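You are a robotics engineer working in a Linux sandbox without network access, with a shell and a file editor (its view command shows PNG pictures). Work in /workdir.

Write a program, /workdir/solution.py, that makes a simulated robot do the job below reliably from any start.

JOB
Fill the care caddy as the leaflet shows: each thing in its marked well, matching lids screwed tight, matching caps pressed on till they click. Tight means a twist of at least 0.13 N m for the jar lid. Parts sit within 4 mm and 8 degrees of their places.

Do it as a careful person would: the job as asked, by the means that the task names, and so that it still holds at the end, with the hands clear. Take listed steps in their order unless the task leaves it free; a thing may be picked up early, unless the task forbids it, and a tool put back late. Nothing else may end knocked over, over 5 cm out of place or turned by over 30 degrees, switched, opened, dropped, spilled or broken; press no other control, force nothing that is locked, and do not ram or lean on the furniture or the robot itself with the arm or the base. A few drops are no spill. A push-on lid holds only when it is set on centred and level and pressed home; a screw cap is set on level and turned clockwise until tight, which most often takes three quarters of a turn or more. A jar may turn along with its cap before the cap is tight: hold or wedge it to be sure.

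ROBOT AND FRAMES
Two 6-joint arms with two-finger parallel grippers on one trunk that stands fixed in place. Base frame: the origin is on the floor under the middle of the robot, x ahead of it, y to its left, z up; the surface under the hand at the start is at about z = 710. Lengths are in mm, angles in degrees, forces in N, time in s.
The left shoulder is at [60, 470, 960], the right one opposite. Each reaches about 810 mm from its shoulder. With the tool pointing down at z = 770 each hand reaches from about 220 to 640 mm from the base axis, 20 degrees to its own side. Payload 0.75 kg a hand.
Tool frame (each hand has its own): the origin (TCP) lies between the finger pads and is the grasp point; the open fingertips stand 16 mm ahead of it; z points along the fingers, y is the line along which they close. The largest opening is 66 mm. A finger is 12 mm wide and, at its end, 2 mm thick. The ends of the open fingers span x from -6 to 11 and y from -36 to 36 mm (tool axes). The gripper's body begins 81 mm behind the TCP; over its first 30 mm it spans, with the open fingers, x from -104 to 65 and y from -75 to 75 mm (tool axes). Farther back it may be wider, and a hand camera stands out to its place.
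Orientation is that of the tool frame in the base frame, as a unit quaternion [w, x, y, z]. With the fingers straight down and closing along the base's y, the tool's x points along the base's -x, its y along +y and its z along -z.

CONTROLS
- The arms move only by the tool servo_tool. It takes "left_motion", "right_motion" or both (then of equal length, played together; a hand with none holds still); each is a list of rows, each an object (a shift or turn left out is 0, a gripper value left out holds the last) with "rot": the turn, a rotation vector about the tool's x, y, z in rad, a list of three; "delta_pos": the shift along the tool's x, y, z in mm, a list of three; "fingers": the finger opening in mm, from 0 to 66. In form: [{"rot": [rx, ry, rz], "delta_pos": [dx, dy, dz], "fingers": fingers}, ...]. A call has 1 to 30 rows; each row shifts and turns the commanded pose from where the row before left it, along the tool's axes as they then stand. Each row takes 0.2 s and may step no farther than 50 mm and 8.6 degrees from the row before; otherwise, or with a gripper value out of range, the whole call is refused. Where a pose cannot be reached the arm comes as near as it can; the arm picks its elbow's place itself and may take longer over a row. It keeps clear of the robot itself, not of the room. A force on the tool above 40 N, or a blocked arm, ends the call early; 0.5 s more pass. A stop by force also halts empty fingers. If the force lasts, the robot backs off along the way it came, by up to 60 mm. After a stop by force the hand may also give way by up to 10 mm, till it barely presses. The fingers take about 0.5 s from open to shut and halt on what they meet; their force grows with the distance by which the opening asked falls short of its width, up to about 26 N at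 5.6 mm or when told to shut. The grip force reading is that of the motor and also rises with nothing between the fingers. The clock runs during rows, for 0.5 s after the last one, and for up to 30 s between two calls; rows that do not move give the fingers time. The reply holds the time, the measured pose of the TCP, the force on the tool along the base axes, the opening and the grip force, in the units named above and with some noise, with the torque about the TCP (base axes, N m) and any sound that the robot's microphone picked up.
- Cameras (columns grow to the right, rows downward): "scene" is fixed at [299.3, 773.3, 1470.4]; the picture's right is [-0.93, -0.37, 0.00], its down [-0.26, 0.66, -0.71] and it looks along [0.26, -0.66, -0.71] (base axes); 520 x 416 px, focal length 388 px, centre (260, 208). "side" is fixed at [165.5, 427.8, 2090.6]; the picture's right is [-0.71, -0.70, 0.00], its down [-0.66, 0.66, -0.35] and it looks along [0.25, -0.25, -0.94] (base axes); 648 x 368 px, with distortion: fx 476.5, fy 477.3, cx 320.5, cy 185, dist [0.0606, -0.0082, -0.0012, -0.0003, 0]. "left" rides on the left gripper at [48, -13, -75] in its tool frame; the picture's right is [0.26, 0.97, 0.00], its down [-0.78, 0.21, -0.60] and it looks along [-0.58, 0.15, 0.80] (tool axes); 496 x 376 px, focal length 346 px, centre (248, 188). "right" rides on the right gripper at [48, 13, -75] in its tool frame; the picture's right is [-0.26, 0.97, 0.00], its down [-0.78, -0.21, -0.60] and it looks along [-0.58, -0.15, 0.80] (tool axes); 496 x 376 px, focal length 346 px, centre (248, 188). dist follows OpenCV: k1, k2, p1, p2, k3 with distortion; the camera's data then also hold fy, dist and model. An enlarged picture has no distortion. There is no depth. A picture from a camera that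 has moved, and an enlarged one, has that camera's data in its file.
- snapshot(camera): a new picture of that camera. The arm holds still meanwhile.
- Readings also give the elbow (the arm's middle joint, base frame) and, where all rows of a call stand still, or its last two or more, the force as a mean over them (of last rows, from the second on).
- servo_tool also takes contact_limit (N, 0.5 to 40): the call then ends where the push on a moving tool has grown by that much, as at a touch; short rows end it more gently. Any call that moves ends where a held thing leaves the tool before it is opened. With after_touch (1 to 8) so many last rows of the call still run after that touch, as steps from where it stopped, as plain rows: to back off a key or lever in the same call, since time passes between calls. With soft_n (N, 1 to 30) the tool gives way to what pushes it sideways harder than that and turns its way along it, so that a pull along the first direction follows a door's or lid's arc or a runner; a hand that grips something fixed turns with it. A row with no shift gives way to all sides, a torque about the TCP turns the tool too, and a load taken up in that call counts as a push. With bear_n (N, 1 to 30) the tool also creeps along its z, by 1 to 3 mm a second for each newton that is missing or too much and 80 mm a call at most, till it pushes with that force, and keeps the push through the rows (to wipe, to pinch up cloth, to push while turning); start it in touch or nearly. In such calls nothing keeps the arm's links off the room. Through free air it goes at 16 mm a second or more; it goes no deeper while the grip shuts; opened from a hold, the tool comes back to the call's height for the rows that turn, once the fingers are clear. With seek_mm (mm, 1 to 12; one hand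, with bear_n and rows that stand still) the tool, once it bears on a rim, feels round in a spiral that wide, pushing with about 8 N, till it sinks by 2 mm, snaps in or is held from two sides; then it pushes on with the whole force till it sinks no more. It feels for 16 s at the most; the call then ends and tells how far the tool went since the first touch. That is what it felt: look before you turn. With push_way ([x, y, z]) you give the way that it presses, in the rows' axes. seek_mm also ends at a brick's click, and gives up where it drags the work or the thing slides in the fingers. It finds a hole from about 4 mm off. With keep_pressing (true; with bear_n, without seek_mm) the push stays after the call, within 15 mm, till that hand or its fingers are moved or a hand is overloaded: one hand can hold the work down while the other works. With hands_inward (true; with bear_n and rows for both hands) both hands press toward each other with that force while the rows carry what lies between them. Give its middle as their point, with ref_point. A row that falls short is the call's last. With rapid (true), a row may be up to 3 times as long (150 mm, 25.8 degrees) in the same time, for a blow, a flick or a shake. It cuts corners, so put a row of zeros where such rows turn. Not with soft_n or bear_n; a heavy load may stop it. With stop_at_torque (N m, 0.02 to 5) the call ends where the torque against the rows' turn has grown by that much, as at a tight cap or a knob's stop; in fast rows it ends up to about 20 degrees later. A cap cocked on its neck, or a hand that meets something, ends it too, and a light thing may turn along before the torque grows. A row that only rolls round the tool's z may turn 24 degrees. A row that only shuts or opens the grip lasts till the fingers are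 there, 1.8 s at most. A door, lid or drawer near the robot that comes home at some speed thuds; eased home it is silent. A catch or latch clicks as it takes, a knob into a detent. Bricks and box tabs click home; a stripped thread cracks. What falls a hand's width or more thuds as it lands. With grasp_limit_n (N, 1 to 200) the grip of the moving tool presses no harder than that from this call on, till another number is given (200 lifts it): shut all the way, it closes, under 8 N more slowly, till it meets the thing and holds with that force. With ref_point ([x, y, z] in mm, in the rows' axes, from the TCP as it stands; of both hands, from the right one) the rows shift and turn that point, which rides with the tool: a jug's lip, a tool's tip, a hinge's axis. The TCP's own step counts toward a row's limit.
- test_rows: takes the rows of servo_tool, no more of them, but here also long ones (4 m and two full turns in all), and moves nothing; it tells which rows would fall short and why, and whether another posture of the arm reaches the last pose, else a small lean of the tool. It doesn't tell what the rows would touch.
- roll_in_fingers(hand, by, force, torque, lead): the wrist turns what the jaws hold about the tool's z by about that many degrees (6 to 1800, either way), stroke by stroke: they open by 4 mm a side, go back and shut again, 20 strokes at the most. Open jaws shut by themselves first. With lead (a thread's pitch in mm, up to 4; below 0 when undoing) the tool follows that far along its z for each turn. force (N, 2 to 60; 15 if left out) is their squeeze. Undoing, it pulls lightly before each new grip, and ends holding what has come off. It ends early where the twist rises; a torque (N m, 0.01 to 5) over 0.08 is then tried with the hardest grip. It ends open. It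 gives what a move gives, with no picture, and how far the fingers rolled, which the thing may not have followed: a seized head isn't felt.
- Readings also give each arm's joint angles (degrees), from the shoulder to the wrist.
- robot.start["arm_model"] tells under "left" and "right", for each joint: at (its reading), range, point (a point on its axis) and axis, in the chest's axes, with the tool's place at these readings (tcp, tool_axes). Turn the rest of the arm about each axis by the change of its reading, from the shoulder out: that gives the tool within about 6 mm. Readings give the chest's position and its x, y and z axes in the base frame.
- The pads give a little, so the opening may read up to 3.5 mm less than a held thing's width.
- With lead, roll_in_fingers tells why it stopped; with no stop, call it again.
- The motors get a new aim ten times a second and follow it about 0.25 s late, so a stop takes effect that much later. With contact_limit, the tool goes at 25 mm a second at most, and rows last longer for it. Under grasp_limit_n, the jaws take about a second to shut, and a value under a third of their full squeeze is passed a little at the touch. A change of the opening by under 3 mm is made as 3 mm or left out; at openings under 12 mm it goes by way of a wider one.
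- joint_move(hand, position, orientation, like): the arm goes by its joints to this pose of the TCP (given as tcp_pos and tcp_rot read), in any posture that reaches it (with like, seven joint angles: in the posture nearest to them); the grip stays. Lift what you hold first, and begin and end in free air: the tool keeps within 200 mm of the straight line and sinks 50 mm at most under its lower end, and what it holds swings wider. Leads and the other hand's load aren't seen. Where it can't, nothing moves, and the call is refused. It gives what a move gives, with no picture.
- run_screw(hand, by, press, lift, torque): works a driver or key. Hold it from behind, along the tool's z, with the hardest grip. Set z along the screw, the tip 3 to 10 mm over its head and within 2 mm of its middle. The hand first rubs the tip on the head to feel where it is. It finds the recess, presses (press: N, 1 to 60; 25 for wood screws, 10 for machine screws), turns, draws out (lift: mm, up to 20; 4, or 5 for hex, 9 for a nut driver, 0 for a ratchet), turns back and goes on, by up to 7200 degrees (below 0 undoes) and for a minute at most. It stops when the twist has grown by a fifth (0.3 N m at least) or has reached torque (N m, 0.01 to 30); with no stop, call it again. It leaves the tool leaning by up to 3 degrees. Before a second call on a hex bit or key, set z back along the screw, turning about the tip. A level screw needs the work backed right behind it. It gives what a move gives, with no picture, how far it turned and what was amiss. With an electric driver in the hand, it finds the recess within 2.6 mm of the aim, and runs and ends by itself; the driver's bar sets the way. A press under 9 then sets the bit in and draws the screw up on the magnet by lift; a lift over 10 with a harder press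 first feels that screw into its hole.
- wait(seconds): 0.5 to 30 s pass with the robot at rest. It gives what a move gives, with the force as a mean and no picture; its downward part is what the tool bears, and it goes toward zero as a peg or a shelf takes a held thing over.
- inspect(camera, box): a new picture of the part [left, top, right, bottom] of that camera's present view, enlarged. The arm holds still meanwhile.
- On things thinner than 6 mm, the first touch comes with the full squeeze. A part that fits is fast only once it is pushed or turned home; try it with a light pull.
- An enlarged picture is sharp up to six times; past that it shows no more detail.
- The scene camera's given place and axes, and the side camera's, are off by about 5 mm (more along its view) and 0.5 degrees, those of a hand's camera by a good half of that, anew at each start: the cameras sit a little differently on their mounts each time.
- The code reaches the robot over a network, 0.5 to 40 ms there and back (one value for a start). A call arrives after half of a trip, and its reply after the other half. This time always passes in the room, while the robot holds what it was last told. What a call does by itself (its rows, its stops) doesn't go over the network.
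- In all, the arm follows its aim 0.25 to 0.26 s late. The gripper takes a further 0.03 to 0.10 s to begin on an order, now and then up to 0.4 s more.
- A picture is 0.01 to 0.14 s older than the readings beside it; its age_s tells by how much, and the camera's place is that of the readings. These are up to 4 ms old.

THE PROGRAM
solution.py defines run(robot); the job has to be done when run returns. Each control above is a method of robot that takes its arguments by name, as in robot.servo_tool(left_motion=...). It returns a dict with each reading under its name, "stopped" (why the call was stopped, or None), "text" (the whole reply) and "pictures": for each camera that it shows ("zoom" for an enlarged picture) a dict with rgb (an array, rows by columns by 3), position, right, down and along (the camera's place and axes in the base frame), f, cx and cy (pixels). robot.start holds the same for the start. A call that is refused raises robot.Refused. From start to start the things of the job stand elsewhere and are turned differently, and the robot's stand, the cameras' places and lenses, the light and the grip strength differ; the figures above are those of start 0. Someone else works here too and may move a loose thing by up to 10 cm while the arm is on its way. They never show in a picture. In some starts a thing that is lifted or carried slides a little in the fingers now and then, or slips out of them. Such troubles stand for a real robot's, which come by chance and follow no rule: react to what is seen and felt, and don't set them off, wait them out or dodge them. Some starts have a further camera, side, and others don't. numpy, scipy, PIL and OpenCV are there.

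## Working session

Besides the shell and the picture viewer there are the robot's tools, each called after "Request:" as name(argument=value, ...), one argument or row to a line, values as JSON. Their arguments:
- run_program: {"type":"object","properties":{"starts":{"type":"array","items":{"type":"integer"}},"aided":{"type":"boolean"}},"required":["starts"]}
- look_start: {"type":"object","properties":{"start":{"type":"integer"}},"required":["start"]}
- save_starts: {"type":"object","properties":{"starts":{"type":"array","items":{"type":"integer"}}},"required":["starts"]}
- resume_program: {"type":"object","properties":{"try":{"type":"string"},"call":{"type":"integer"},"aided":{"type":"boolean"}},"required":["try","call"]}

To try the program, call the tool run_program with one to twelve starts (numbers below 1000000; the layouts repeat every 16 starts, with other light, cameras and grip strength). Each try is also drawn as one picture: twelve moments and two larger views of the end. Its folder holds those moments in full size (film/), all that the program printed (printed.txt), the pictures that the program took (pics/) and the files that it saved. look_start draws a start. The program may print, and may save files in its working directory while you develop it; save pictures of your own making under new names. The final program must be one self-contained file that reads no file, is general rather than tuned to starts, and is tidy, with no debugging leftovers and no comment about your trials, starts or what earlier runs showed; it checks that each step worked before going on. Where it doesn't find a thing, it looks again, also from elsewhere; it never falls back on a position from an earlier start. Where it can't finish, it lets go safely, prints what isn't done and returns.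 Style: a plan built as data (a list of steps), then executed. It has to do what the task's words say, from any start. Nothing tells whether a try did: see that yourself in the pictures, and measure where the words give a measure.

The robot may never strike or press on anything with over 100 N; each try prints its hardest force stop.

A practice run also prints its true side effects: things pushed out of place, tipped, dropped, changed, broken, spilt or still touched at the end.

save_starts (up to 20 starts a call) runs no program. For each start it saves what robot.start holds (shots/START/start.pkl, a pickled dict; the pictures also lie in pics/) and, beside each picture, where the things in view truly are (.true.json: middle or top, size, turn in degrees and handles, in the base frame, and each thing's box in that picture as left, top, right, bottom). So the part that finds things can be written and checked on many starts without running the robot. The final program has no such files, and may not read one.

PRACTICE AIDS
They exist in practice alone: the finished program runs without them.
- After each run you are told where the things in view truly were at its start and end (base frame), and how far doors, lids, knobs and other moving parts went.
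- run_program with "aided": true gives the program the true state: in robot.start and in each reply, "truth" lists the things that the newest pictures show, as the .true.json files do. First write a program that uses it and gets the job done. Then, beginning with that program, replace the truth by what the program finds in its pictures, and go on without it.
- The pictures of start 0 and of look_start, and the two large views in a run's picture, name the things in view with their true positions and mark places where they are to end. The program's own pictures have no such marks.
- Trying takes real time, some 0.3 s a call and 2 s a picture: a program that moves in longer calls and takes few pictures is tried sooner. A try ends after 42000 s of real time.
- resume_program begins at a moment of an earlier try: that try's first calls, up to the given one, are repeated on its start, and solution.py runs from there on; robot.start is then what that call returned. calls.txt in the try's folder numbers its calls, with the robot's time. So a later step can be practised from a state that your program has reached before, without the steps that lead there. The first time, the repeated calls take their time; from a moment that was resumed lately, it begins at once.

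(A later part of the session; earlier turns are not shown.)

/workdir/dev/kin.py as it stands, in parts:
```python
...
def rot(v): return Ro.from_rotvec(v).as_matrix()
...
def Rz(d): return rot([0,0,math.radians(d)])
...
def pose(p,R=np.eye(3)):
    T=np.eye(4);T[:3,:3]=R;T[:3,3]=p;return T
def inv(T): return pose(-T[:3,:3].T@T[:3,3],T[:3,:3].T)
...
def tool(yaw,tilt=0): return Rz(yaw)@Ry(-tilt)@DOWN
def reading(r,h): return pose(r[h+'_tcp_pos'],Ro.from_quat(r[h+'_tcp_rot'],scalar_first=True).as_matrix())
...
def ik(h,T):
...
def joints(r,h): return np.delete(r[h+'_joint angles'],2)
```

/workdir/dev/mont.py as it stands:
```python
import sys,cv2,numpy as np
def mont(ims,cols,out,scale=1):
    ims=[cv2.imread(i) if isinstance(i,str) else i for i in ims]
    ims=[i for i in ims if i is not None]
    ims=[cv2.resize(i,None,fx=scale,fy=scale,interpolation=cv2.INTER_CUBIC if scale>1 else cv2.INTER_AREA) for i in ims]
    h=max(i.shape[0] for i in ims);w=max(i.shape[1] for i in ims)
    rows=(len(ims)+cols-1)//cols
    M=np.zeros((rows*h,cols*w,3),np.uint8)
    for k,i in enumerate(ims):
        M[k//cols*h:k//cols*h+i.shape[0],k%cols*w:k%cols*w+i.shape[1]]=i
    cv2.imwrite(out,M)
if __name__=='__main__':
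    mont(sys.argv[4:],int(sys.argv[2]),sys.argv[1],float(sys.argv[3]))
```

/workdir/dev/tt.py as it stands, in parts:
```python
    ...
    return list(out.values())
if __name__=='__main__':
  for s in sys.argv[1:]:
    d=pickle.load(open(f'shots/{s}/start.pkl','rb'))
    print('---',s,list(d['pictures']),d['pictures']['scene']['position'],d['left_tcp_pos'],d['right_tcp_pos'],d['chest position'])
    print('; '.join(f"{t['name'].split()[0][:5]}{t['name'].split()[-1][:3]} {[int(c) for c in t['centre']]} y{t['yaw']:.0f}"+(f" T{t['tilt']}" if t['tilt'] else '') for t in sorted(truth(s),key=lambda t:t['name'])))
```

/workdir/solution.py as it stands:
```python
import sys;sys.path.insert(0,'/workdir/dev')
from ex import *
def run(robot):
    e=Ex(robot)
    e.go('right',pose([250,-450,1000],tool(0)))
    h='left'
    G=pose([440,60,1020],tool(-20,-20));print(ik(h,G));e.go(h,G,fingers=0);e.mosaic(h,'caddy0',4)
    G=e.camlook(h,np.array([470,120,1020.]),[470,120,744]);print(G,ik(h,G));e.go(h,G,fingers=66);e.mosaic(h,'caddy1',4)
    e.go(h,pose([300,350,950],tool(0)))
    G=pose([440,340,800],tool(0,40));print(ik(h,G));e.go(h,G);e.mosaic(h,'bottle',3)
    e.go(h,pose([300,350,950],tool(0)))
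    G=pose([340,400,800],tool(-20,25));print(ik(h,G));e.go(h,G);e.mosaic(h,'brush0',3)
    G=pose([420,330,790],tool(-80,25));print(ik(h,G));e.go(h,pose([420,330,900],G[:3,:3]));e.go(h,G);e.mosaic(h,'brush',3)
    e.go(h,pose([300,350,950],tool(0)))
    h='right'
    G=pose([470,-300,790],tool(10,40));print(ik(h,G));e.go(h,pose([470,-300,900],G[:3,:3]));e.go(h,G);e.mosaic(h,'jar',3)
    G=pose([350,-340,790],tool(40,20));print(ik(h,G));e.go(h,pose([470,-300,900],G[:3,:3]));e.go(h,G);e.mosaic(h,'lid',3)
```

```bash
cd /workdir; python3 dev/mont.py v/a.png 2 0.4 runs/006_start0/caddy[01].png; python3 dev/mont.py v/b.png 2 0.55 runs/006_start0/{bottle,brush,jar,lid}.png
```

```text
(no output)
```

View /workdir/v/a.png

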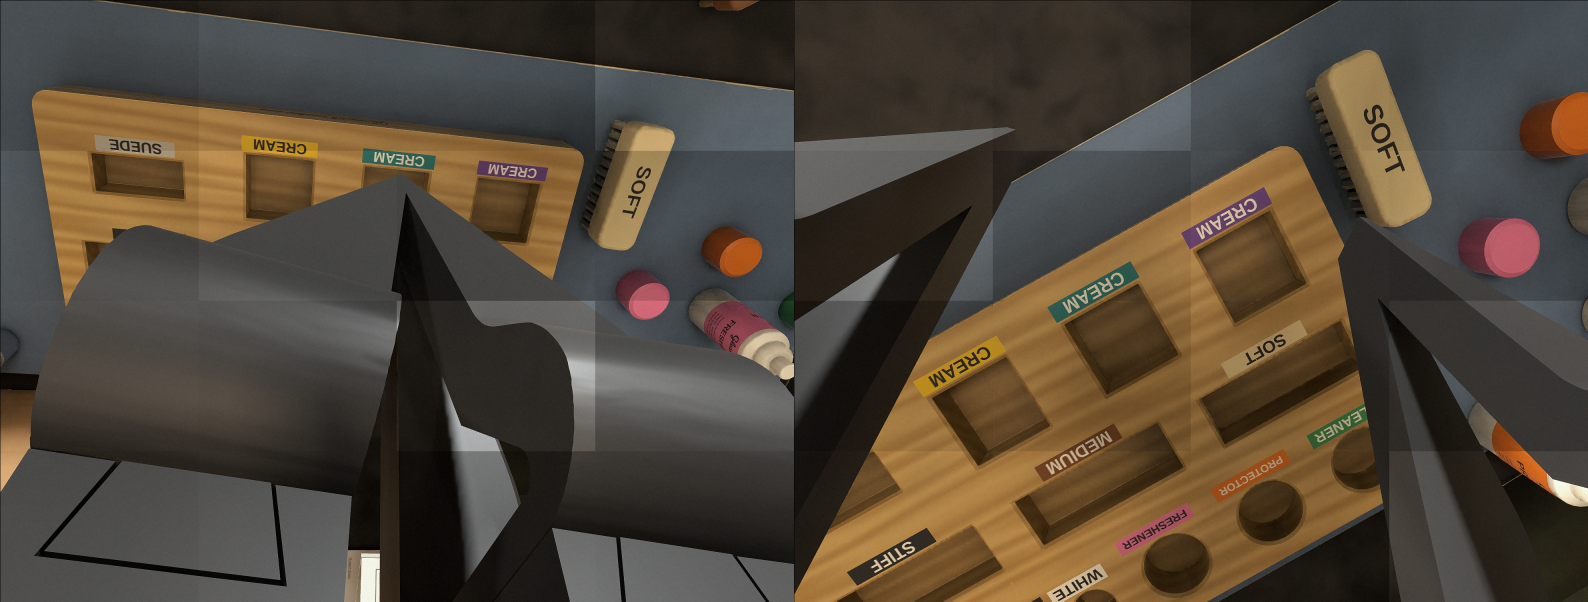

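View /workdir/v/b.png

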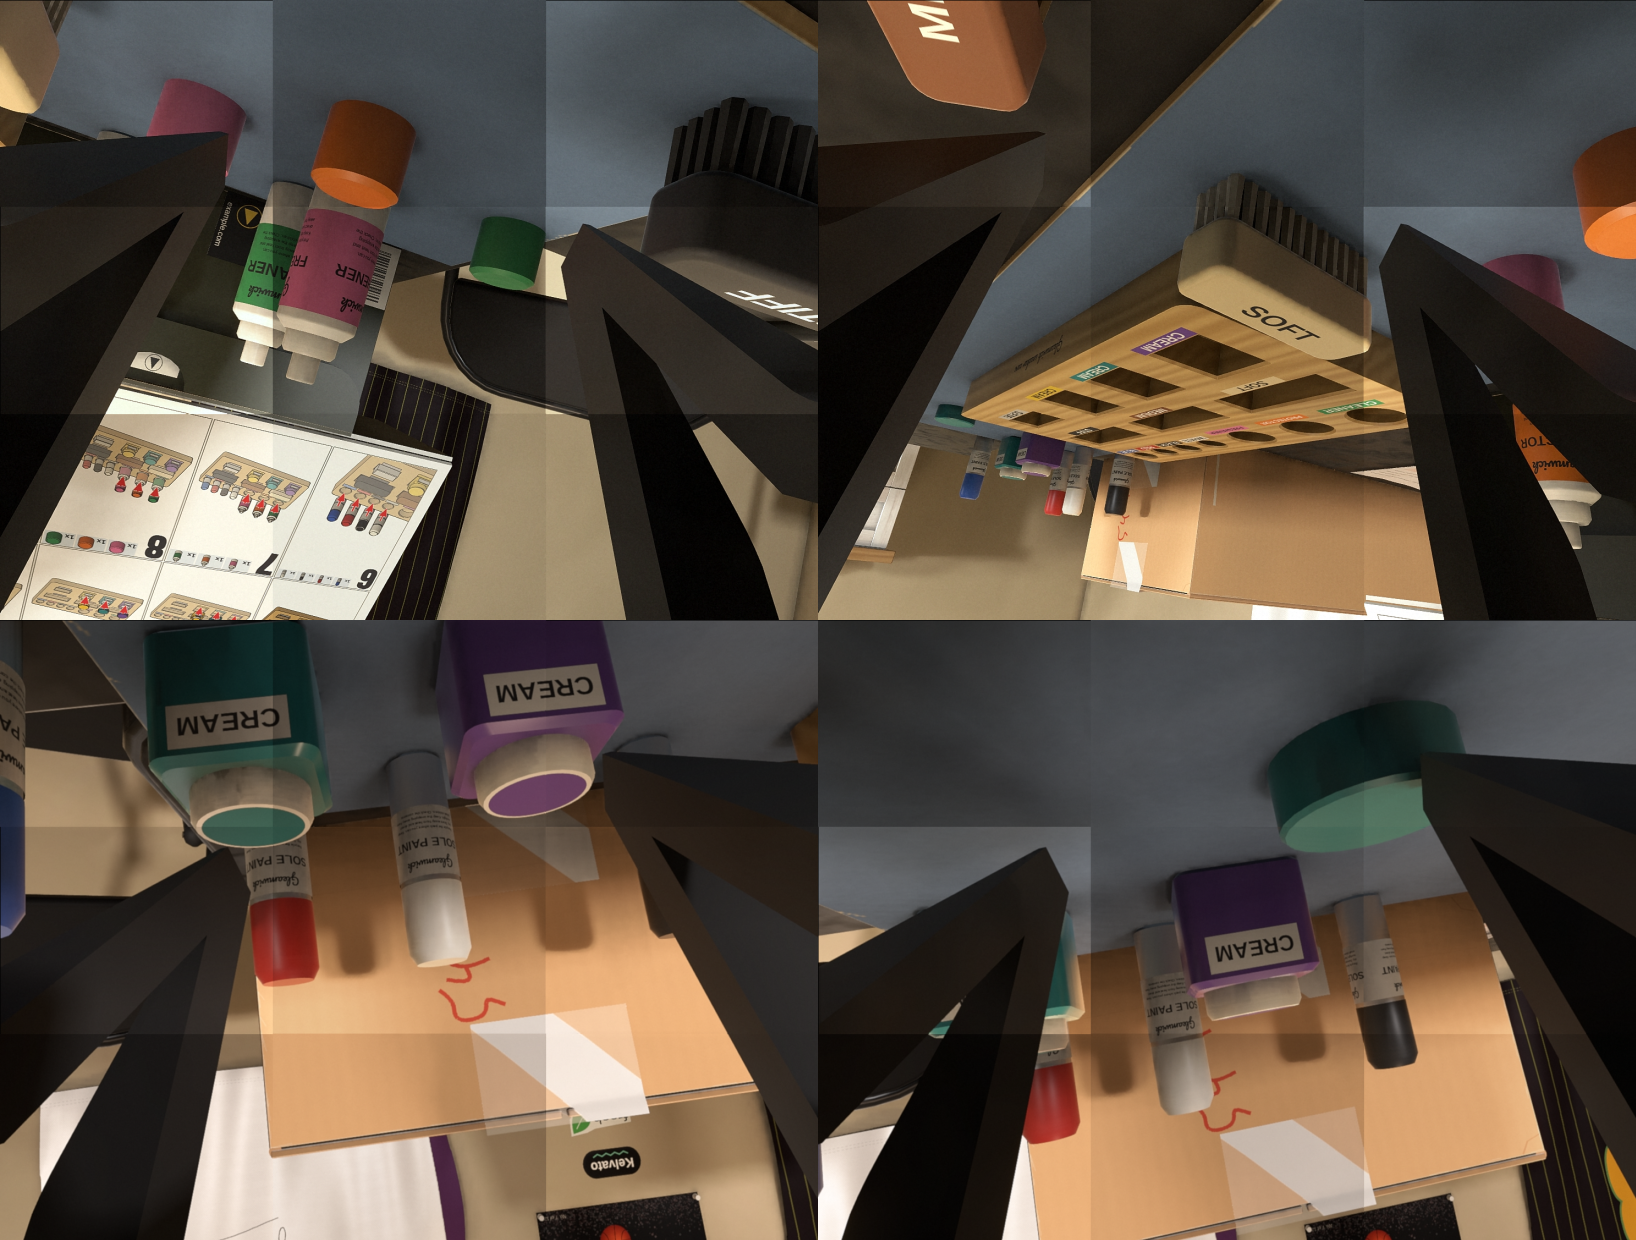

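```bash
cd /workdir; cat > dev/rect.py <<'E'
import sys;sys.path.insert(0,'/workdir/dev')
from kin import *
import cv2,pickle
def camT(p):
    R=np.c_[p['right'],p['down'],p['along']];u,_,vt=np.linalg.svd(R);return pose(p['position'],u@vt)
def K(p): return np.array([[p['f'],0,p['cx']-.5],[0,p['f'],p['cy']-.5],[0,0,1]])
def rectify(p,T,Tc,s=3,mx=190,my=120):
    M=(inv(T)@Tc)[:3][:,[0,1,3]];A=np.array([[1/s,0,-mx],[0,-1/s,my],[0,0,1]])
    return cv2.warpPerspective(p['rgb'],K(p)@M@A,(int(2*mx*s),int(2*my*s)),flags=cv2.INTER_CUBIC|cv2.WARP_INVERSE_MAP)
if __name__=='__main__':
    log=pickle.load(open('runs/005_start0/log.pkl','rb'));P=[l[3] for l in log if l[0]=='pic']
    Tc=pose([514,50,744],Rz(-90));ims=[]
    for p in [P[6],P[1],P[40],pickle.load(open('runs/006_start0/caddy1.pkl','rb'))]:
        im=rectify(p,camT(p),Tc,2)
        for x in range(-180,181,20): cv2.line(im,((x+190)*2,0),((x+190)*2,8),(255,255,255));cv2.putText(im,str(x),((x+190)*2-10,20),0,.3,(255,255,255))
        for y in range(-100,101,20): cv2.line(im,(0,(120-y)*2),(8,(120-y)*2),(255,255,255));cv2.putText(im,str(y),(10,(120-y)*2+3),0,.3,(255,255,255))
        cv2.rectangle(im,((190-168)*2,(120-98)*2),((190+168)*2,(120+98)*2),(255,0,0))
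        ims.append(im[:,:,::-1])
    from mont import mont;mont(ims,2,'v/a.png')
E
python3 dev/rect.py
```

```text
(no output)
```

View /workdir/v/a.png

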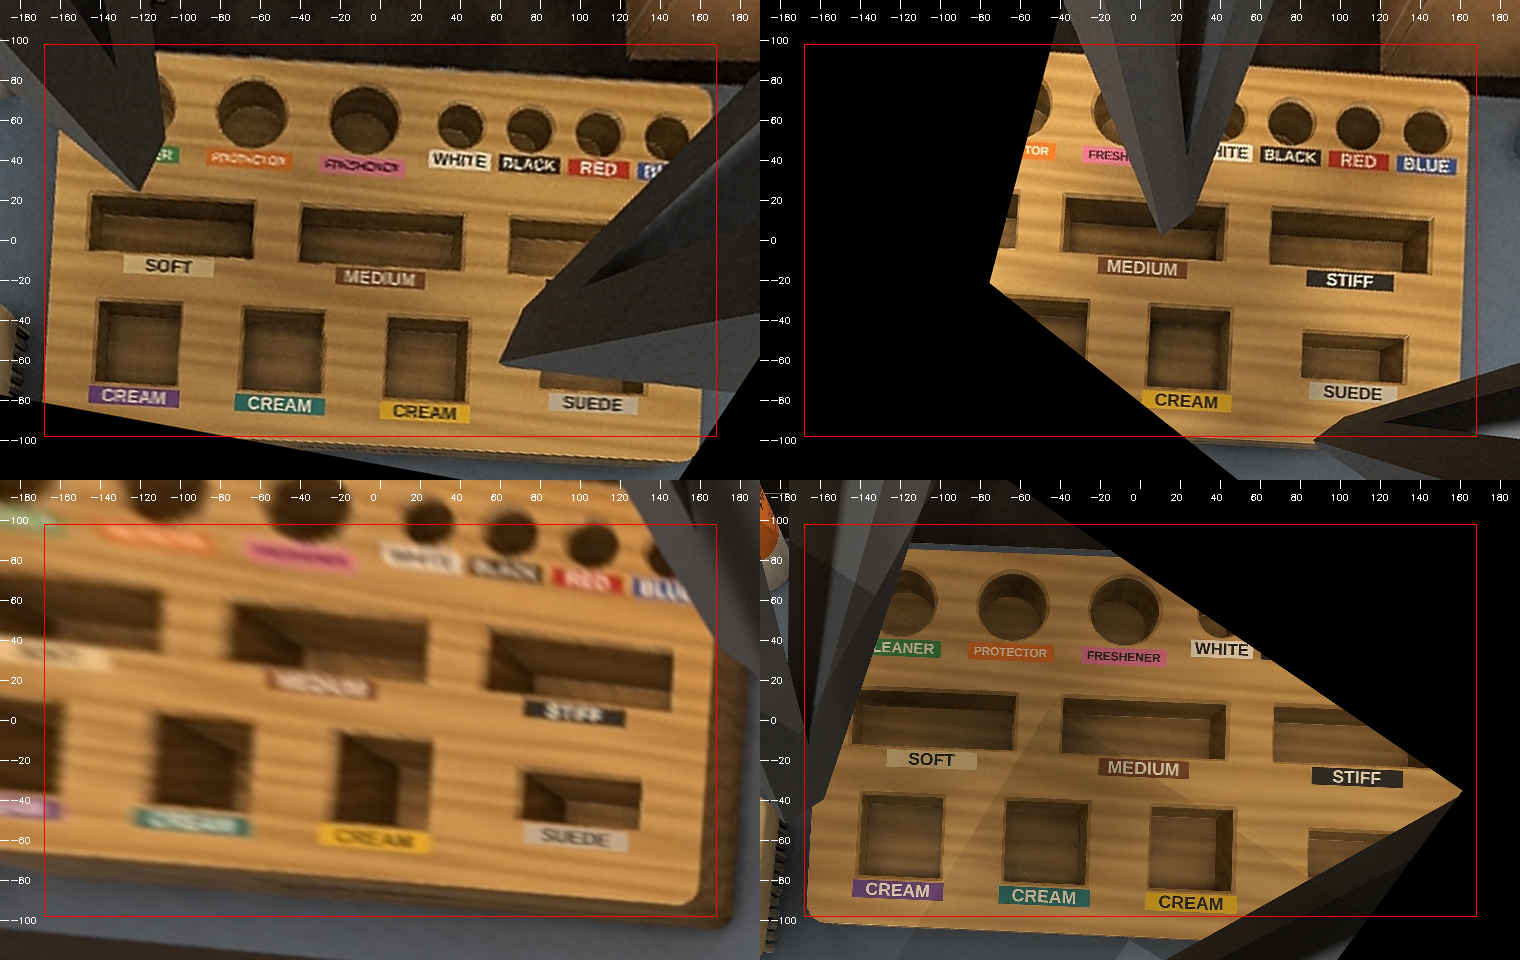

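```bash
cd /workdir; cat > dev/cadba.py <<'E'
import sys;sys.path.insert(0,'/workdir/dev')
from rect import *
from scipy.ndimage import gaussian_filter1d
# rough model
W=[('r',-122,-54,43,43),('r',-48,-54,43,43),('r',26,-54,43,43),('r',112,-54,55,25),('r',-106,6,85,30),('r',0,6,85,30),('r',106,6,85,30),
   ('c',-122,66,36),('c',-65,66,36),('c',-8,66,36),('c',41,64,25),('c',76,64,25),('c',111,64,25),('c',146,64,25)]
COL=[(120,70,140),(55,120,105),(215,165,40),(190,170,140),(215,185,130),(135,80,45),(45,40,35),(60,135,70),(215,105,35),(205,95,125),(235,215,180),(40,35,30),(185,45,30),(55,75,140)]
LAB=[[w[1],w[2]-w[-1]/2-5.5,31 if w[-1]==25 and w[0]=='c' else 45,9] for w in W]
def lg(rgb):
    L=np.log(rgb.astype(np.float32)+12);return np.dstack([L[...,0]-L[...,1],L[...,2]-L[...,1],L.mean(2)*.7])
def hp(F,m,s):
    m=m.astype(np.float32);B=cv2.GaussianBlur(F*m[...,None],(0,0),s)/(cv2.GaussianBlur(m,(0,0),s)[...,None]+1e-3);return np.clip(F-B,-.4,.4)*m[...,None]
def templ(s):
    im=np.zeros((216*4,356*4,3),np.uint8);im[:]=(65,70,75);P=lambda u,v:(int((u+178)*4),int((108-v)*4))
    cv2.rectangle(im,P(-168,98),P(168,-98),(190,135,60),-1)
    for w,l,c in zip(W,LAB,COL):
        if w[0]=='r': cv2.rectangle(im,P(w[1]-w[3]/2,w[2]-w[4]/2),P(w[1]+w[3]/2,w[2]+w[4]/2),(100,68,30),-1)
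        else: cv2.circle(im,P(w[1],w[2]),int(w[3]*2),(80,55,25),-1)
        cv2.rectangle(im,P(l[0]-l[2]/2,l[1]-l[3]/2),P(l[0]+l[2]/2,l[1]+l[3]/2),c,-1)
    return cv2.resize(im,None,fx=s/4,fy=s/4,interpolation=cv2.INTER_AREA)
def fmask(h,shape):
    m=np.ones((376,496),np.uint8)
    for P in ([(0,80),(145,72),(145,115),(0,390)],[(335,150),(352,125),(500,205),(500,380),(365,380)]):
        P=np.array(P);
        if h=='right':P[:,0]=496-P[:,0]
        cv2.fillPoly(m,[P],0)
    return cv2.resize(m,shape[1::-1],interpolation=cv2.INTER_NEAREST)
def coarse(p,m,T,Tc):
    s=.5;t=templ(s);t=hp(lg(t),np.ones(t.shape[:2]),5);best=(-1e9,)
    for a in range(-10,11,2):
        C=Tc@pose([0,0,0],Rz(a));im=rectify(p,T,C,s,240,170);mm=rectify(dict(p,rgb=m*255),T,C,s,240,170)>250
        r=cv2.matchTemplate(hp(lg(im),mm,5),t,cv2.TM_CCORR);_,v,_,l=cv2.minMaxLoc(r)
        if v>best[0]:best=(v,C@pose([l[0]/s-62,62-l[1]/s,0]))
    return best
def pts(th,step=3):
    X=[];N=[];I=[];k=0
    def rect(u,v,a,b,i,r=1.5):
        for n,(L,o) in zip([(1,0),(-1,0),(0,1),(0,-1)],[(b,a),(b,a),(a,b),(a,b)]):
            for t in np.linspace(-1,1,max(2,int(round(L0[i][0 if n[1] else 1]/step)))):
                t=t*(L/2-r);X.append((u+n[0]*o/2+abs(n[1])*t,v+n[1]*o/2+abs(n[0])*t,0));N.append((*n,0));I.append(i)
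    for i,w in enumerate(W):
        if w[0]=='r': rect(*th[k:k+4],i,3);k+=4
        else:
            for a in np.arange(0,6.28,2*step/w[3]): n=(math.cos(a),math.sin(a),0);X.append((th[k]+n[0]*th[k+2]/2,th[k+1]+n[1]*th[k+2]/2,0));N.append(n);I.append(i)
            k+=3
    for i in range(14): rect(*th[k:k+4],14+i);k+=4
    rect(0,0,336,196,28,14)
    return np.array(X),np.array(N,float),np.array(I)
L0=[w[3:] for w in W]+[l[2:] for l in LAB]+[(336,196)]
TH0=np.array([x for w in W for x in w[1:]]+[x for l in LAB for x in l],float)
def proj(p,M,X):
    Y=X@M[:3,:3].T+M[:3,3];return Y[:,:2]/Y[:,2:]*p['f']+[p['cx']-.5,p['cy']-.5],Y
def measure(p,F,m,M,X,N,I,L):
    u,Y=proj(p,M,X);t=proj(p,M,X+np.cross(N,[0,0,1])*.1)[0]-u;o=proj(p,M,X+N*.1)[0]-u;t/=np.linalg.norm(t,axis=1)[:,None];n=t[:,::-1]*[1,-1];n*=np.sign((n*o).sum(1))[:,None]
    s=np.arange(-L-2,L+2.1,.5);G=(u[:,None]+s[None,:,None]*n[:,None]).astype(np.float32)
    P=cv2.remap(F,G,None,cv2.INTER_LINEAR);ok=cv2.remap(m,G,None,cv2.INTER_NEAREST).all(1)&(Y[:,2]>20)
    wood=np.array((190,135,60.));D=np.array([wood-(90,60,28)]*14+[wood-c for c in COL]+[(70,70,70)-wood]);D=D/np.linalg.norm(D,axis=1)[:,None]
    g=(gaussian_filter1d(P,1.5,1,order=1)*D[I][:,None]).sum(2);sc=g*np.exp(-.5*(s/L)**2);sc[:,:3]=sc[:,-3:]=-9
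    k=sc.argmax(1);r=np.arange(len(k));a,b,c=g[r,k-1],g[r,k],g[r,k+1];d=s[k]+.25*np.clip((a-c)/(a-2*b+c-1e-9),-1,1)
    C=inv(M)[:3,3];far=((C-X)*N).sum(1)
    ok&=(b>2)&(b>=a)&(b>=c)
    return u+d[:,None]*n,n,ok,far
def jacs(p,M,X,n):
    u,Y=proj(p,M,X);g=np.c_[n,-(n*Y[:,:2]).sum(1)/Y[:,2]]*p['f']/Y[:,2:];g=g@M[:3,:3];return u,g,np.c_[g,np.cross(X,g)]
def fit(p,m,M,th,Ls=(12,8,6,4,3,2,2)):
    F=p['rgb'].astype(np.float32);X,N,I=pts(th);k=p['f']/346
    for L in Ls:
        z,n,ok,far=measure(p,F,m,M,X,N,I,L*k)
        if L<4: ok&=(I>=14)&((I<28)|(far<0))
        for it in range(4):
            u,g,J=jacs(p,M,X,n);e=((z-u)*n).sum(1);w=ok/(1+(e/(L*k/5))**2)
            d=np.linalg.solve(J.T@(J*w[:,None])+np.diag([.01]*3+[300]*3),J.T@(w*e));M=M@pose(d[:3],rot(d[3:]))
    return M,ok&(abs(e)<k),e
if __name__=='__main__':
    V=[]
    for run in ('005_start0','005_start8'):
        log=pickle.load(open(f'runs/{run}/log.pkl','rb'));Tc=pose([514,50,744],Rz(-90))
        for i,l in enumerate(log):
            if l[0]!='pic':continue
            p=l[3];m=fmask(l[1],p['rgb'].shape);T=camT(p);v,C=coarse(p,m,T,Tc);M,ok,e=fit(p,m,inv(T)@C,TH0,(12,8,6,5,4,4))
            V.append(dict(p=p,m=m,M=M,h=l[1],run=run,r=log[i-1][3],G=l[2],n=ok.sum(),score=v))
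    print([v['n'] for v in V])
    th=TH0.copy();X0,_,_=pts(th);B=np.array([pts(th+np.eye(len(th))[j])[0]-X0 for j in range(len(th))])
    for L in (4,4,3,3,2,2,2,2):
        X,N,I=pts(th);H=np.eye(len(th))*.01;b=np.zeros(len(th));E=[]
        for v in V:
            p=v['p'];v['M'],ok,e=fit(p,v['m'],v['M'],th,(L+1,L));v['n']=ok.sum()
            if v['n']<120: continue
            z,n,ok,far=measure(p,p['rgb'].astype(np.float32),v['m'],v['M'],X,N,I,L);ok&=(I<28)|(far<0)
            u,g,J=jacs(p,v['M'],X,n);e=((z-u)*n).sum(1);w=ok/(1+(e/(L/5))**2)*np.where(I<14,.1,1);Jt=np.einsum('jnk,nk->nj',B,g)
            A=J.T@(J*w[:,None]);Cc=J.T@(Jt*w[:,None]);H+=Jt.T@(Jt*w[:,None])-Cc.T@np.linalg.solve(A,Cc);b+=Jt.T@(w*e)-Cc.T@np.linalg.solve(A,J.T@(w*e));E+=list(abs(e[ok&(I>=14)]))
        th+=1.3*np.linalg.solve(H,b);print(L,np.median(E))
    k=0
    for i,w in enumerate(W): n=len(w)-1;print(th[k:k+n],th[49+4*i:53+4*i]);k+=n
    print([int(v['n']) for v in V]);pickle.dump((V,th),open('dev/ba.pkl','wb'))
E
time python3 dev/cadba.py | sed 's/np.int64//g'
```

```text
[(305), (312), (651), (591), (319), (611), (492), (220), (550), (284), (470), (364), (452), (595), (475), (341), (273), (477), (724), (522), (271), (286), (122), (188), (342), (423), (692), (482), (385), (472), (406), (613), (347), (318), (277), (261), (320), (769), (608), (443), (330), (642), (518), (315), (315), (242), (517), (665), (565), (568), (340), (277), (642), (462), (306), (451), (343), (335), (289), (526), (307), (237), (214), (424), (355), (291), (455), (388), (530), (597), (264), (745), (139), (305), (526), (620), (313), (580), (489), (307), (645), (339), (548), (342), (407), (580), (457), (374), (290), (503), (806), (451), (324), (292), (185), (202), (386), (493), (680), (507), (343), (449), (461), (622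), (299), (243), (264), (214), (399), (822), (676), (481), (820), (648), (624), (398), (791), (398), (548), (676), (553), (557), (707), (342), (625), (518), (519), (435), (392), (711), (305), (589), (623), (305), (393), (454), (550), (341), (448), (471), (567), (662), (287), (768)]
4 0.630340802201039
4 0.34321382819840396
3 0.1444995789662405
3 0.1378378679383348
2 0.12079214489442344
2 0.1194013846067574
2 0.1196335116079294
2 0.1192580492883164
[-122.    -52.63   41.23   41.2 ] [-122.05  -79.74   45.93    8.98]
[-47.92 -52.6   43.91  41.29] [-48.02 -79.76  45.71   8.85]
[ 26.56 -53.11  42.75  41.8 ] [ 26.03 -79.28  46.13  10.13]
[112.63 -52.92  53.66  23.75] [112.08 -70.19  46.2   10.16]
[-107.41    8.02   84.35   28.49] [-108.02  -11.61   46.16   10.58]
[-0.1   7.99 85.25 28.26] [  0.04 -12.4   45.89   9.  ]
[107.13   8.02  84.03  28.05] [108.1  -12.33  45.61   8.55]
[-127.68   68.78   35.17] [-128.02   45.21   43.95    9.3 ]
[-70.13  68.72  35.2 ] [-69.97  45.35  44.24   9.72]
[-12.43  68.74  35.23] [-11.93  45.54  44.47  10.1 ]
[37.43 68.64 23.3 ] [38.08 51.39 32.37  9.83]
[73.94 68.67 22.67] [74.05 51.11 31.84  9.18]
[109.92  68.49  22.81] [110.1   51.07  31.71   9.08]
[145.3   68.79  22.86] [146.12  51.08  31.75   9.38]
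[216, 283, 407, 425, 304, 423, 458, 168, 462, 224, 442, 371, 339, 495, 404, 404, 179, 450, 464, 434, 268, 251, 191, 176, 329, 382, 504, 410, 346, 391, 422, 480, 309, 244, 259, 226, 341, 399, 405, 387, 182, 502, 370, 265, 191, 159, 362, 416, 386, 386, 174, 222, 572, 354, 151, 339, 361, 193, 183, 337, 112, 205, 209, 343, 297, 240, 327, 230, 332, 340, 263, 407, 116, 281, 305, 494, 342, 354, 441, 222, 618, 246, 452, 343, 341, 475, 410, 393, 212, 461, 532, 402, 339, 245, 197, 208, 404, 454, 510, 416, 306, 431, 425, 621, 289, 190, 279, 226, 389, 443, 472, 437, 468, 498, 449, 312, 524, 366, 377, 451, 426, 433, 369, 260, 584, 407, 456, 346, 371, 536, 185, 382, 554, 247, 348, 394, 333, 260, 349, 252, 339, 350, 277, 470]
real	0m31.153s
user	0m45.425s
sys	0m0.368s
```

```bash
cd /workdir; cat > dev/t1.py <<'E'
from cadba import *
V,th=pickle.load(open('dev/ba.pkl','rb'))
S=[];s=4
for v in V:
    C=inv(v['M'])
    if v['n']<300 or v['h']!='left':continue
    im=rectify(v['p'],C,np.eye(4),s,180,110).astype(np.float32);m=rectify(dict(v['p'],rgb=v['m']*255),C,np.eye(4),s,180,110)>250
    uu,vv=np.meshgrid(np.arange(360*s)/s-180,110-np.arange(220*s)/s);d=np.sqrt((uu-C[0,3])**2+(vv-C[1,3])**2+C[2,3]**2)
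    S.append((im,m*(C[2,3]/d**2)**4))
im=sum(i*w[...,None] for i,w in S)/(sum(w for i,w in S)[...,None]+1e-30)
cv2.imwrite('v/a.png',im[:,:,::-1]);np.save('dev/top.npy',im)
p=pickle.load(open('runs/006_start0/caddy1.pkl','rb'));m=fmask('left',p['rgb'].shape);T=camT(p);v,C=coarse(p,m,T,pose([514,50,744],Rz(-90)));M,ok,e=fit(p,m,inv(T)@C,th,(12,8,6,5,4,4,2,1,.5,.5))
im=rectify(p,inv(M),np.eye(4),10,180,110)
def crop(u,v,a,b):
    c=im[int((110-v-b)*10):int((110-v+b)*10),int((u-a+180)*10):int((u+a+180)*10),::-1].copy();c=np.clip(c*1.6,0,255).astype(np.uint8)
    for k in range(-a,a+1): cv2.line(c,((k+a)*10,b*10-(6 if k%5==0 else 2)),((k+a)*10,b*10),(255,255,255))
    for k in range(-b,b+1): cv2.line(c,(a*10-(6 if k%5==0 else 2),(k+b)*10),(a*10,(k+b)*10),(255,255,255))
    return c
cv2.imwrite('v/b.png',np.hstack([crop(-48,-53,25,32),crop(-70,69,22,32),crop(20,8,25,32)]));print(inv(M))
E
python3 dev/t1.py
```

```text
[[  -0.87    0.49   -0.01  -85.16]
 [   0.48    0.86    0.19 -105.46]
 [   0.1     0.16   -0.98  268.91]
 [   0.      0.      0.      1.  ]][ WARN:0@2.728] global loadsave.cpp:1063 imwrite_ Unsupported depth image for selected encoder is fallbacked to CV_8U.
```

View /workdir/v/a.png

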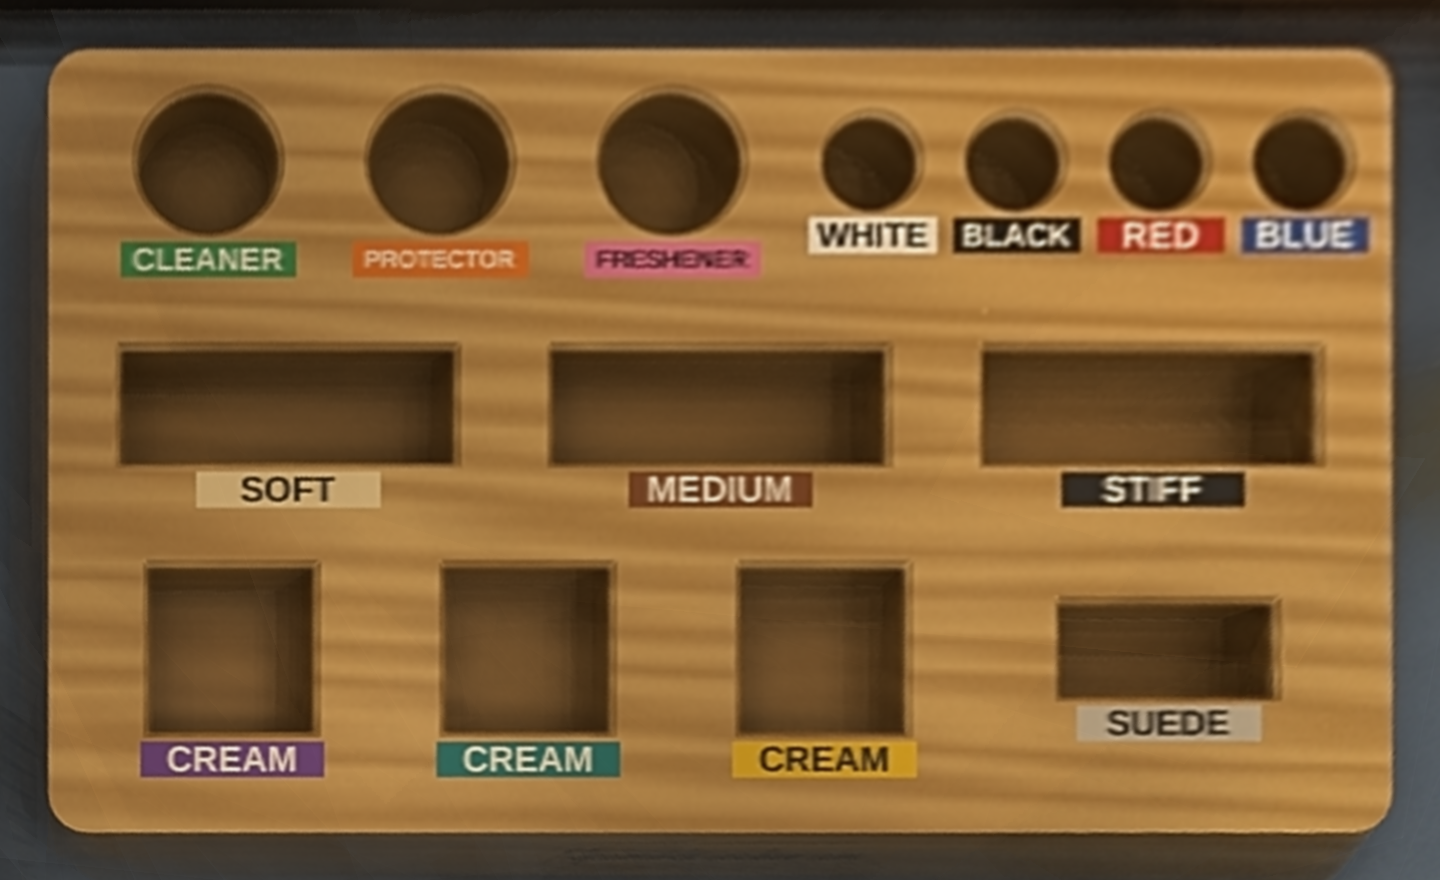

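View /workdir/v/b.png

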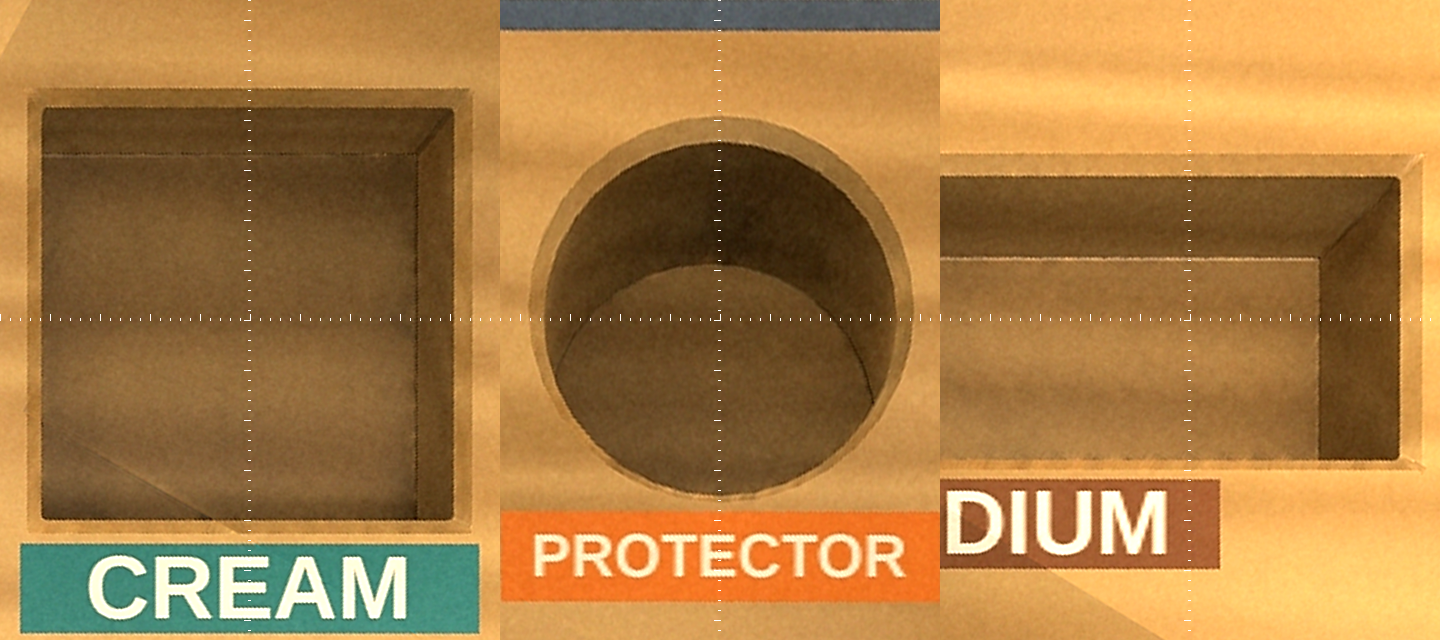

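```bash
cd /workdir
cat > dev/t2.py <<'E'
from cadba import *
import cadba
V,th=pickle.load(open('dev/ba.pkl','rb'))
WW=[(-122,-52,41.4,41.4),(-48,-52,41.4,41.4),(26,-52,41.4,41.4),(112,-52,53.4,23.4),(-108,9,83.4,28.4),(0,9,83.4,28.4),(108,9,83.4,28.4)]+[(u,70,35.4) for u in(-128,-70,-12)]+[(u,70,23.4) for u in (38,74,110,146)]
th=np.array([x for w in WW for x in w]+[x for w in WW for x in (w[0],w[1]-w[-1]/2-7.2,{35.4:44,23.4:32}[w[2]] if len(w)==3 else 46,9)])
X0,N,I=pts(th)
def fit2(p,m,M,Ls=(3,2,2,1.5)):
    F=p['rgb'].astype(np.float32)
    for L in Ls:
        X=X0.copy();C=inv(M)[:3,3];hid=((C-X)*N).sum(1)>C[2];X[(I<14)&hid]+=1.5*N[(I<14)&hid];X[(I<14)&~hid,2]=-1.5
        z,n,ok,far=measure(p,F,m,M,X,N,I,L);ok&=(I<28)|(far<0)
        for it in range(4):
            u,g,J=jacs(p,M,X,n);e=((z-u)*n).sum(1);w=ok/(1+(e/(L/5))**2)*np.where(I<14,.3,1)
            H=J.T@(J*w[:,None]);d=np.linalg.solve(H+np.diag([.01]*3+[300]*3),J.T@(w*e));M=M@pose(d[:3],rot(d[3:]))
    return M,ok&(abs(e)<1),e
if __name__=='__main__':
  Tc=pose([514,50,744],Rz(-90));D=[]
  for v in V:
    v['M'],ok,e=fit2(v['p'],v['m'],v['M']);h=v['h'];Tr=reading(v['r'],h)
    D.append(dict(run=v['run'],h=h,n=ok.sum(),med=np.median(abs(e[ok])),Tr=Tr,q=ik(h,Tr),qr=joints(v['r'],h),G=v['G'],cam=Tc@inv(v['M']),camr=camT(v['p']),F=v['r'][h+'_mean force'] if h+'_mean force' in v['r'] else v['r'][h+'_ft_force'],Mo=v['r'][h+'_moment']))
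  pickle.dump(D,open('dev/D.pkl','wb'))
  for d in D[:12]+D[36:44]+D[72:78]:
    Tt=d['cam']@inv(inv(d['Tr'])@d['camr']);qt=ik(d['h'],Tt);qc=ik(d['h'],d['G'])
    print(d['n'],round(d['med'],2),d['qr'],'dp',Tt[:3,3]-d['Tr'][:3,3],'dq',None if qt is None else qt-d['qr'],'cmd',d['qr']-qc)
E
python3 dev/t2.py
```

```text
432 0.13 [ 42.4  30.2  91.8  20.4  42.5 -60.9] dp [-1.31  2.79  4.27] dq [ 0.03 -1.55  2.08  0.4  -1.97  2.43] cmd [-0.17 -0.29  0.16  0.03  0.13  0.2 ]
631 0.13 [50.  56.  38.9 -0.3 83.8 -3.3] dp [-2.43 -0.09  4.76] dq [ 0.28 -2.61  4.18 -0.16 -3.03  3.35] cmd [-0.27 -0.23  0.02 -0.12  0.32 -0.29]
770 0.13 [ 28.8   8.1 118.6  20.5  40.5 -81.3] dp [-1.16  3.    4.9 ] dq [-0.17 -1.6   1.29  0.21 -1.09  2.61] cmd [ 0.1   0.31  0.19  0.37 -0.26  0.19]
835 0.11 [ 28.7  11.5 109.1   5.1  40.6 -41.3] dp [-2.64  1.85  5.58] dq [-0.01 -1.64  1.58 -0.06 -1.4   2.93] cmd [-0.33 -0.64  0.79  1.15 -0.07 -1.14]
511 0.11 [35.  30.5 71.7  5.5 84.7 21.8] dp [-1.77  0.07  4.47] dq [ 0.32 -1.53  1.56 -0.3  -1.43  3.2 ] cmd [-0.31 -0.75  0.87  0.3  -0.22 -0.4 ]
791 0.12 [ 36.8   6.4 115.5  26.9  45.6 -39.2] dp [-1.19  3.46  4.54] dq [-0.14 -1.64  1.37  0.02 -1.15  3.07] cmd [ 0.1   0.29  0.16 -0.06 -0.44  0.28]
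811 0.12 [46.3 35.7 56.3  0.3 88.5 20.8] dp [-2.43 -0.71  4.92] dq [ 0.36 -1.5   1.6  -0.37 -1.39  3.41] cmd [-0.33 -0.88  1.01  0.23 -0.39 -0.27]
307 0.11 [ 34.1  23.6 101.5  -4.9  48.5  14.5] dp [-3.41 -0.55  4.75] dq [ 0.53 -1.64  1.88 -0.72 -1.75  3.97] cmd [ 0.05  0.41  0.35  0.42 -0.53  0.18]
944 0.11 [ 28.9  21.7  85.7   0.3  73.5 -38.6] dp [-1.24  0.4   4.8 ] dq [ 0.02 -1.56  1.46 -0.05 -1.49  3.07] cmd [ 0.22  0.23  0.81  0.35 -0.28  0.36]
382 0.1 [32.1 23.  86.8  0.9 73.5  4.7] dp [-2.22 -0.18  4.01] dq [ 0.34 -1.54  1.66 -0.43 -1.62  3.56] cmd [-0.1  -0.75  0.25  0.37 -0.5  -0.39]
770 0.11 [ 34.7  29.7  67.6   8.6  73.5 -57.4] dp [-1.39  0.97  4.81] dq [ 0.06 -1.63  1.95 -0.05 -1.85  2.95] cmd [-0.31 -0.71  0.71 -0.02  0.03  0.61]
762 0.12 [49.8 43.3 64.3  2.9 81.6 24.2] dp [-2.47 -1.08  4.15] dq [ 0.45 -1.51  1.9  -0.44 -1.66  3.49] cmd [-0.13 -0.85  1.08 -0.43 -0.66 -0.39]
625 0.14 [44.7 40.6 65.4  0.4 76.9  0. ] dp [ 4.51 -3.37  0.08] dq [ 0.55  1.95 -3.47 -3.    3.7  -0.71] cmd [-0.12 -0.17  0.15 -0.22  0.24  0.51]
735 0.16 [ 44.1   1.8 119.   10.7  37.9 -19.5] dp [ 3.92 -0.91 -3.72] dq [ 0.22  1.74 -2.11 -2.81  2.58 -1.36] cmd [ 0.19  0.29 -0.16 -0.19 -0.08  0.1 ]
728 0.15 [ 53.6  15.6 101.5  -8.5  39.8   1.8] dp [ 5.13 -0.58 -1.79] dq [ 0.3   1.43 -2.14 -2.58  2.72 -1.42] cmd [-0.35 -0.21  0.55 -0.22 -0.33 -0.52]
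582 0.15 [ 43.7  54.   40.3  -3.2  93.5 -36.7] dp [ 3.34 -1.82 -0.33] dq [ 0.83  3.31 -5.94 -3.27  4.61 -0.63] cmd [ 0.2  -0.42  0.53 -0.01 -0.25  0.37]
232 0.15 [ 40.1  11.1 117.2   4.3  31.5 -28.4] dp [ 21.    -5.03 -12.64] dq [ -5.39   3.76  -2.37  12.92   0.05 -25.76] cmd [ 0.34  0.47 -0.05 -0.41 -0.32  0.28]
759 0.13 [ 45.8  47.5  40.6   1.2  89.8 -51.9] dp [ 2.56 -1.28 -2.55] dq [ 0.89  3.03 -5.25 -3.32  4.16 -0.31] cmd [-0.13  0.17 -0.53 -0.23  0.59  0.37]
673 0.16 [46.6 20.  89.7  0.6 74.   5. ] dp [ 6.91 -4.11 -0.09] dq [ 0.26  1.69 -2.44 -2.91  2.81 -1.01] cmd [-0.07  0.66 -0.02 -0.08 -0.25 -0.54]
405 0.12 [50.7 23.8 76.3 -4.1 76.1 36.1] dp [ 5.56 -3.58 -0.98] dq [ 0.52  1.49 -2.11 -3.13  2.47 -0.66] cmd [-0.2  -0.47  0.76 -0.16 -0.31  0.1 ]
152 0.26 [ 42.3  29.8  92.6  20.4  42.2 -61.3] dp [-1.22 24.66 -3.88] dq [ -2.91  -2.31   5.38   4.51  -1.94 -17.64] cmd [-0.27 -0.69  0.96  0.03 -0.17 -0.2 ]
576 0.12 [50.  55.9 39.4 -0.1 83.2 -3.2] dp [-2.53 -2.36 -1.19] dq [ 1.64 -1.08  2.53 -3.83 -2.27 -5.99] cmd [-0.27 -0.33  0.52  0.08 -0.28 -0.19]
548 0.11 [ 29.1   8.  118.7  20.6  40.1 -81.6] dp [-2.58 -0.73 -4.36] dq [ 1.62  0.13  0.52 -3.87 -1.26 -6.29] cmd [ 0.4   0.21  0.29  0.47 -0.66 -0.11]
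993 0.11 [ 29.   11.4 109.4   4.7  40.4 -40.8] dp [-2.21 -2.53 -1.26] dq [ 1.64 -0.25  0.67 -4.04 -1.14 -6.07] cmd [-0.03 -0.74  1.09  0.75 -0.27 -0.64]
529 0.11 [34.9 30.4 72.   5.5 84.2 21.8] dp [-1.49 -0.95 -2.45] dq [ 1.77 -0.68  1.42 -3.71 -1.67 -6.  ] cmd [-0.41 -0.85  1.17  0.3  -0.72 -0.4 ]
676 0.11 [ 36.7   6.1 115.8  27.   45.3 -39.3] dp [-4.83 -0.05 -5.32] dq [ 1.81 -0.17  0.81 -3.57 -1.49 -6.42] cmd [ 0.   -0.01  0.46  0.04 -0.74  0.18]
```

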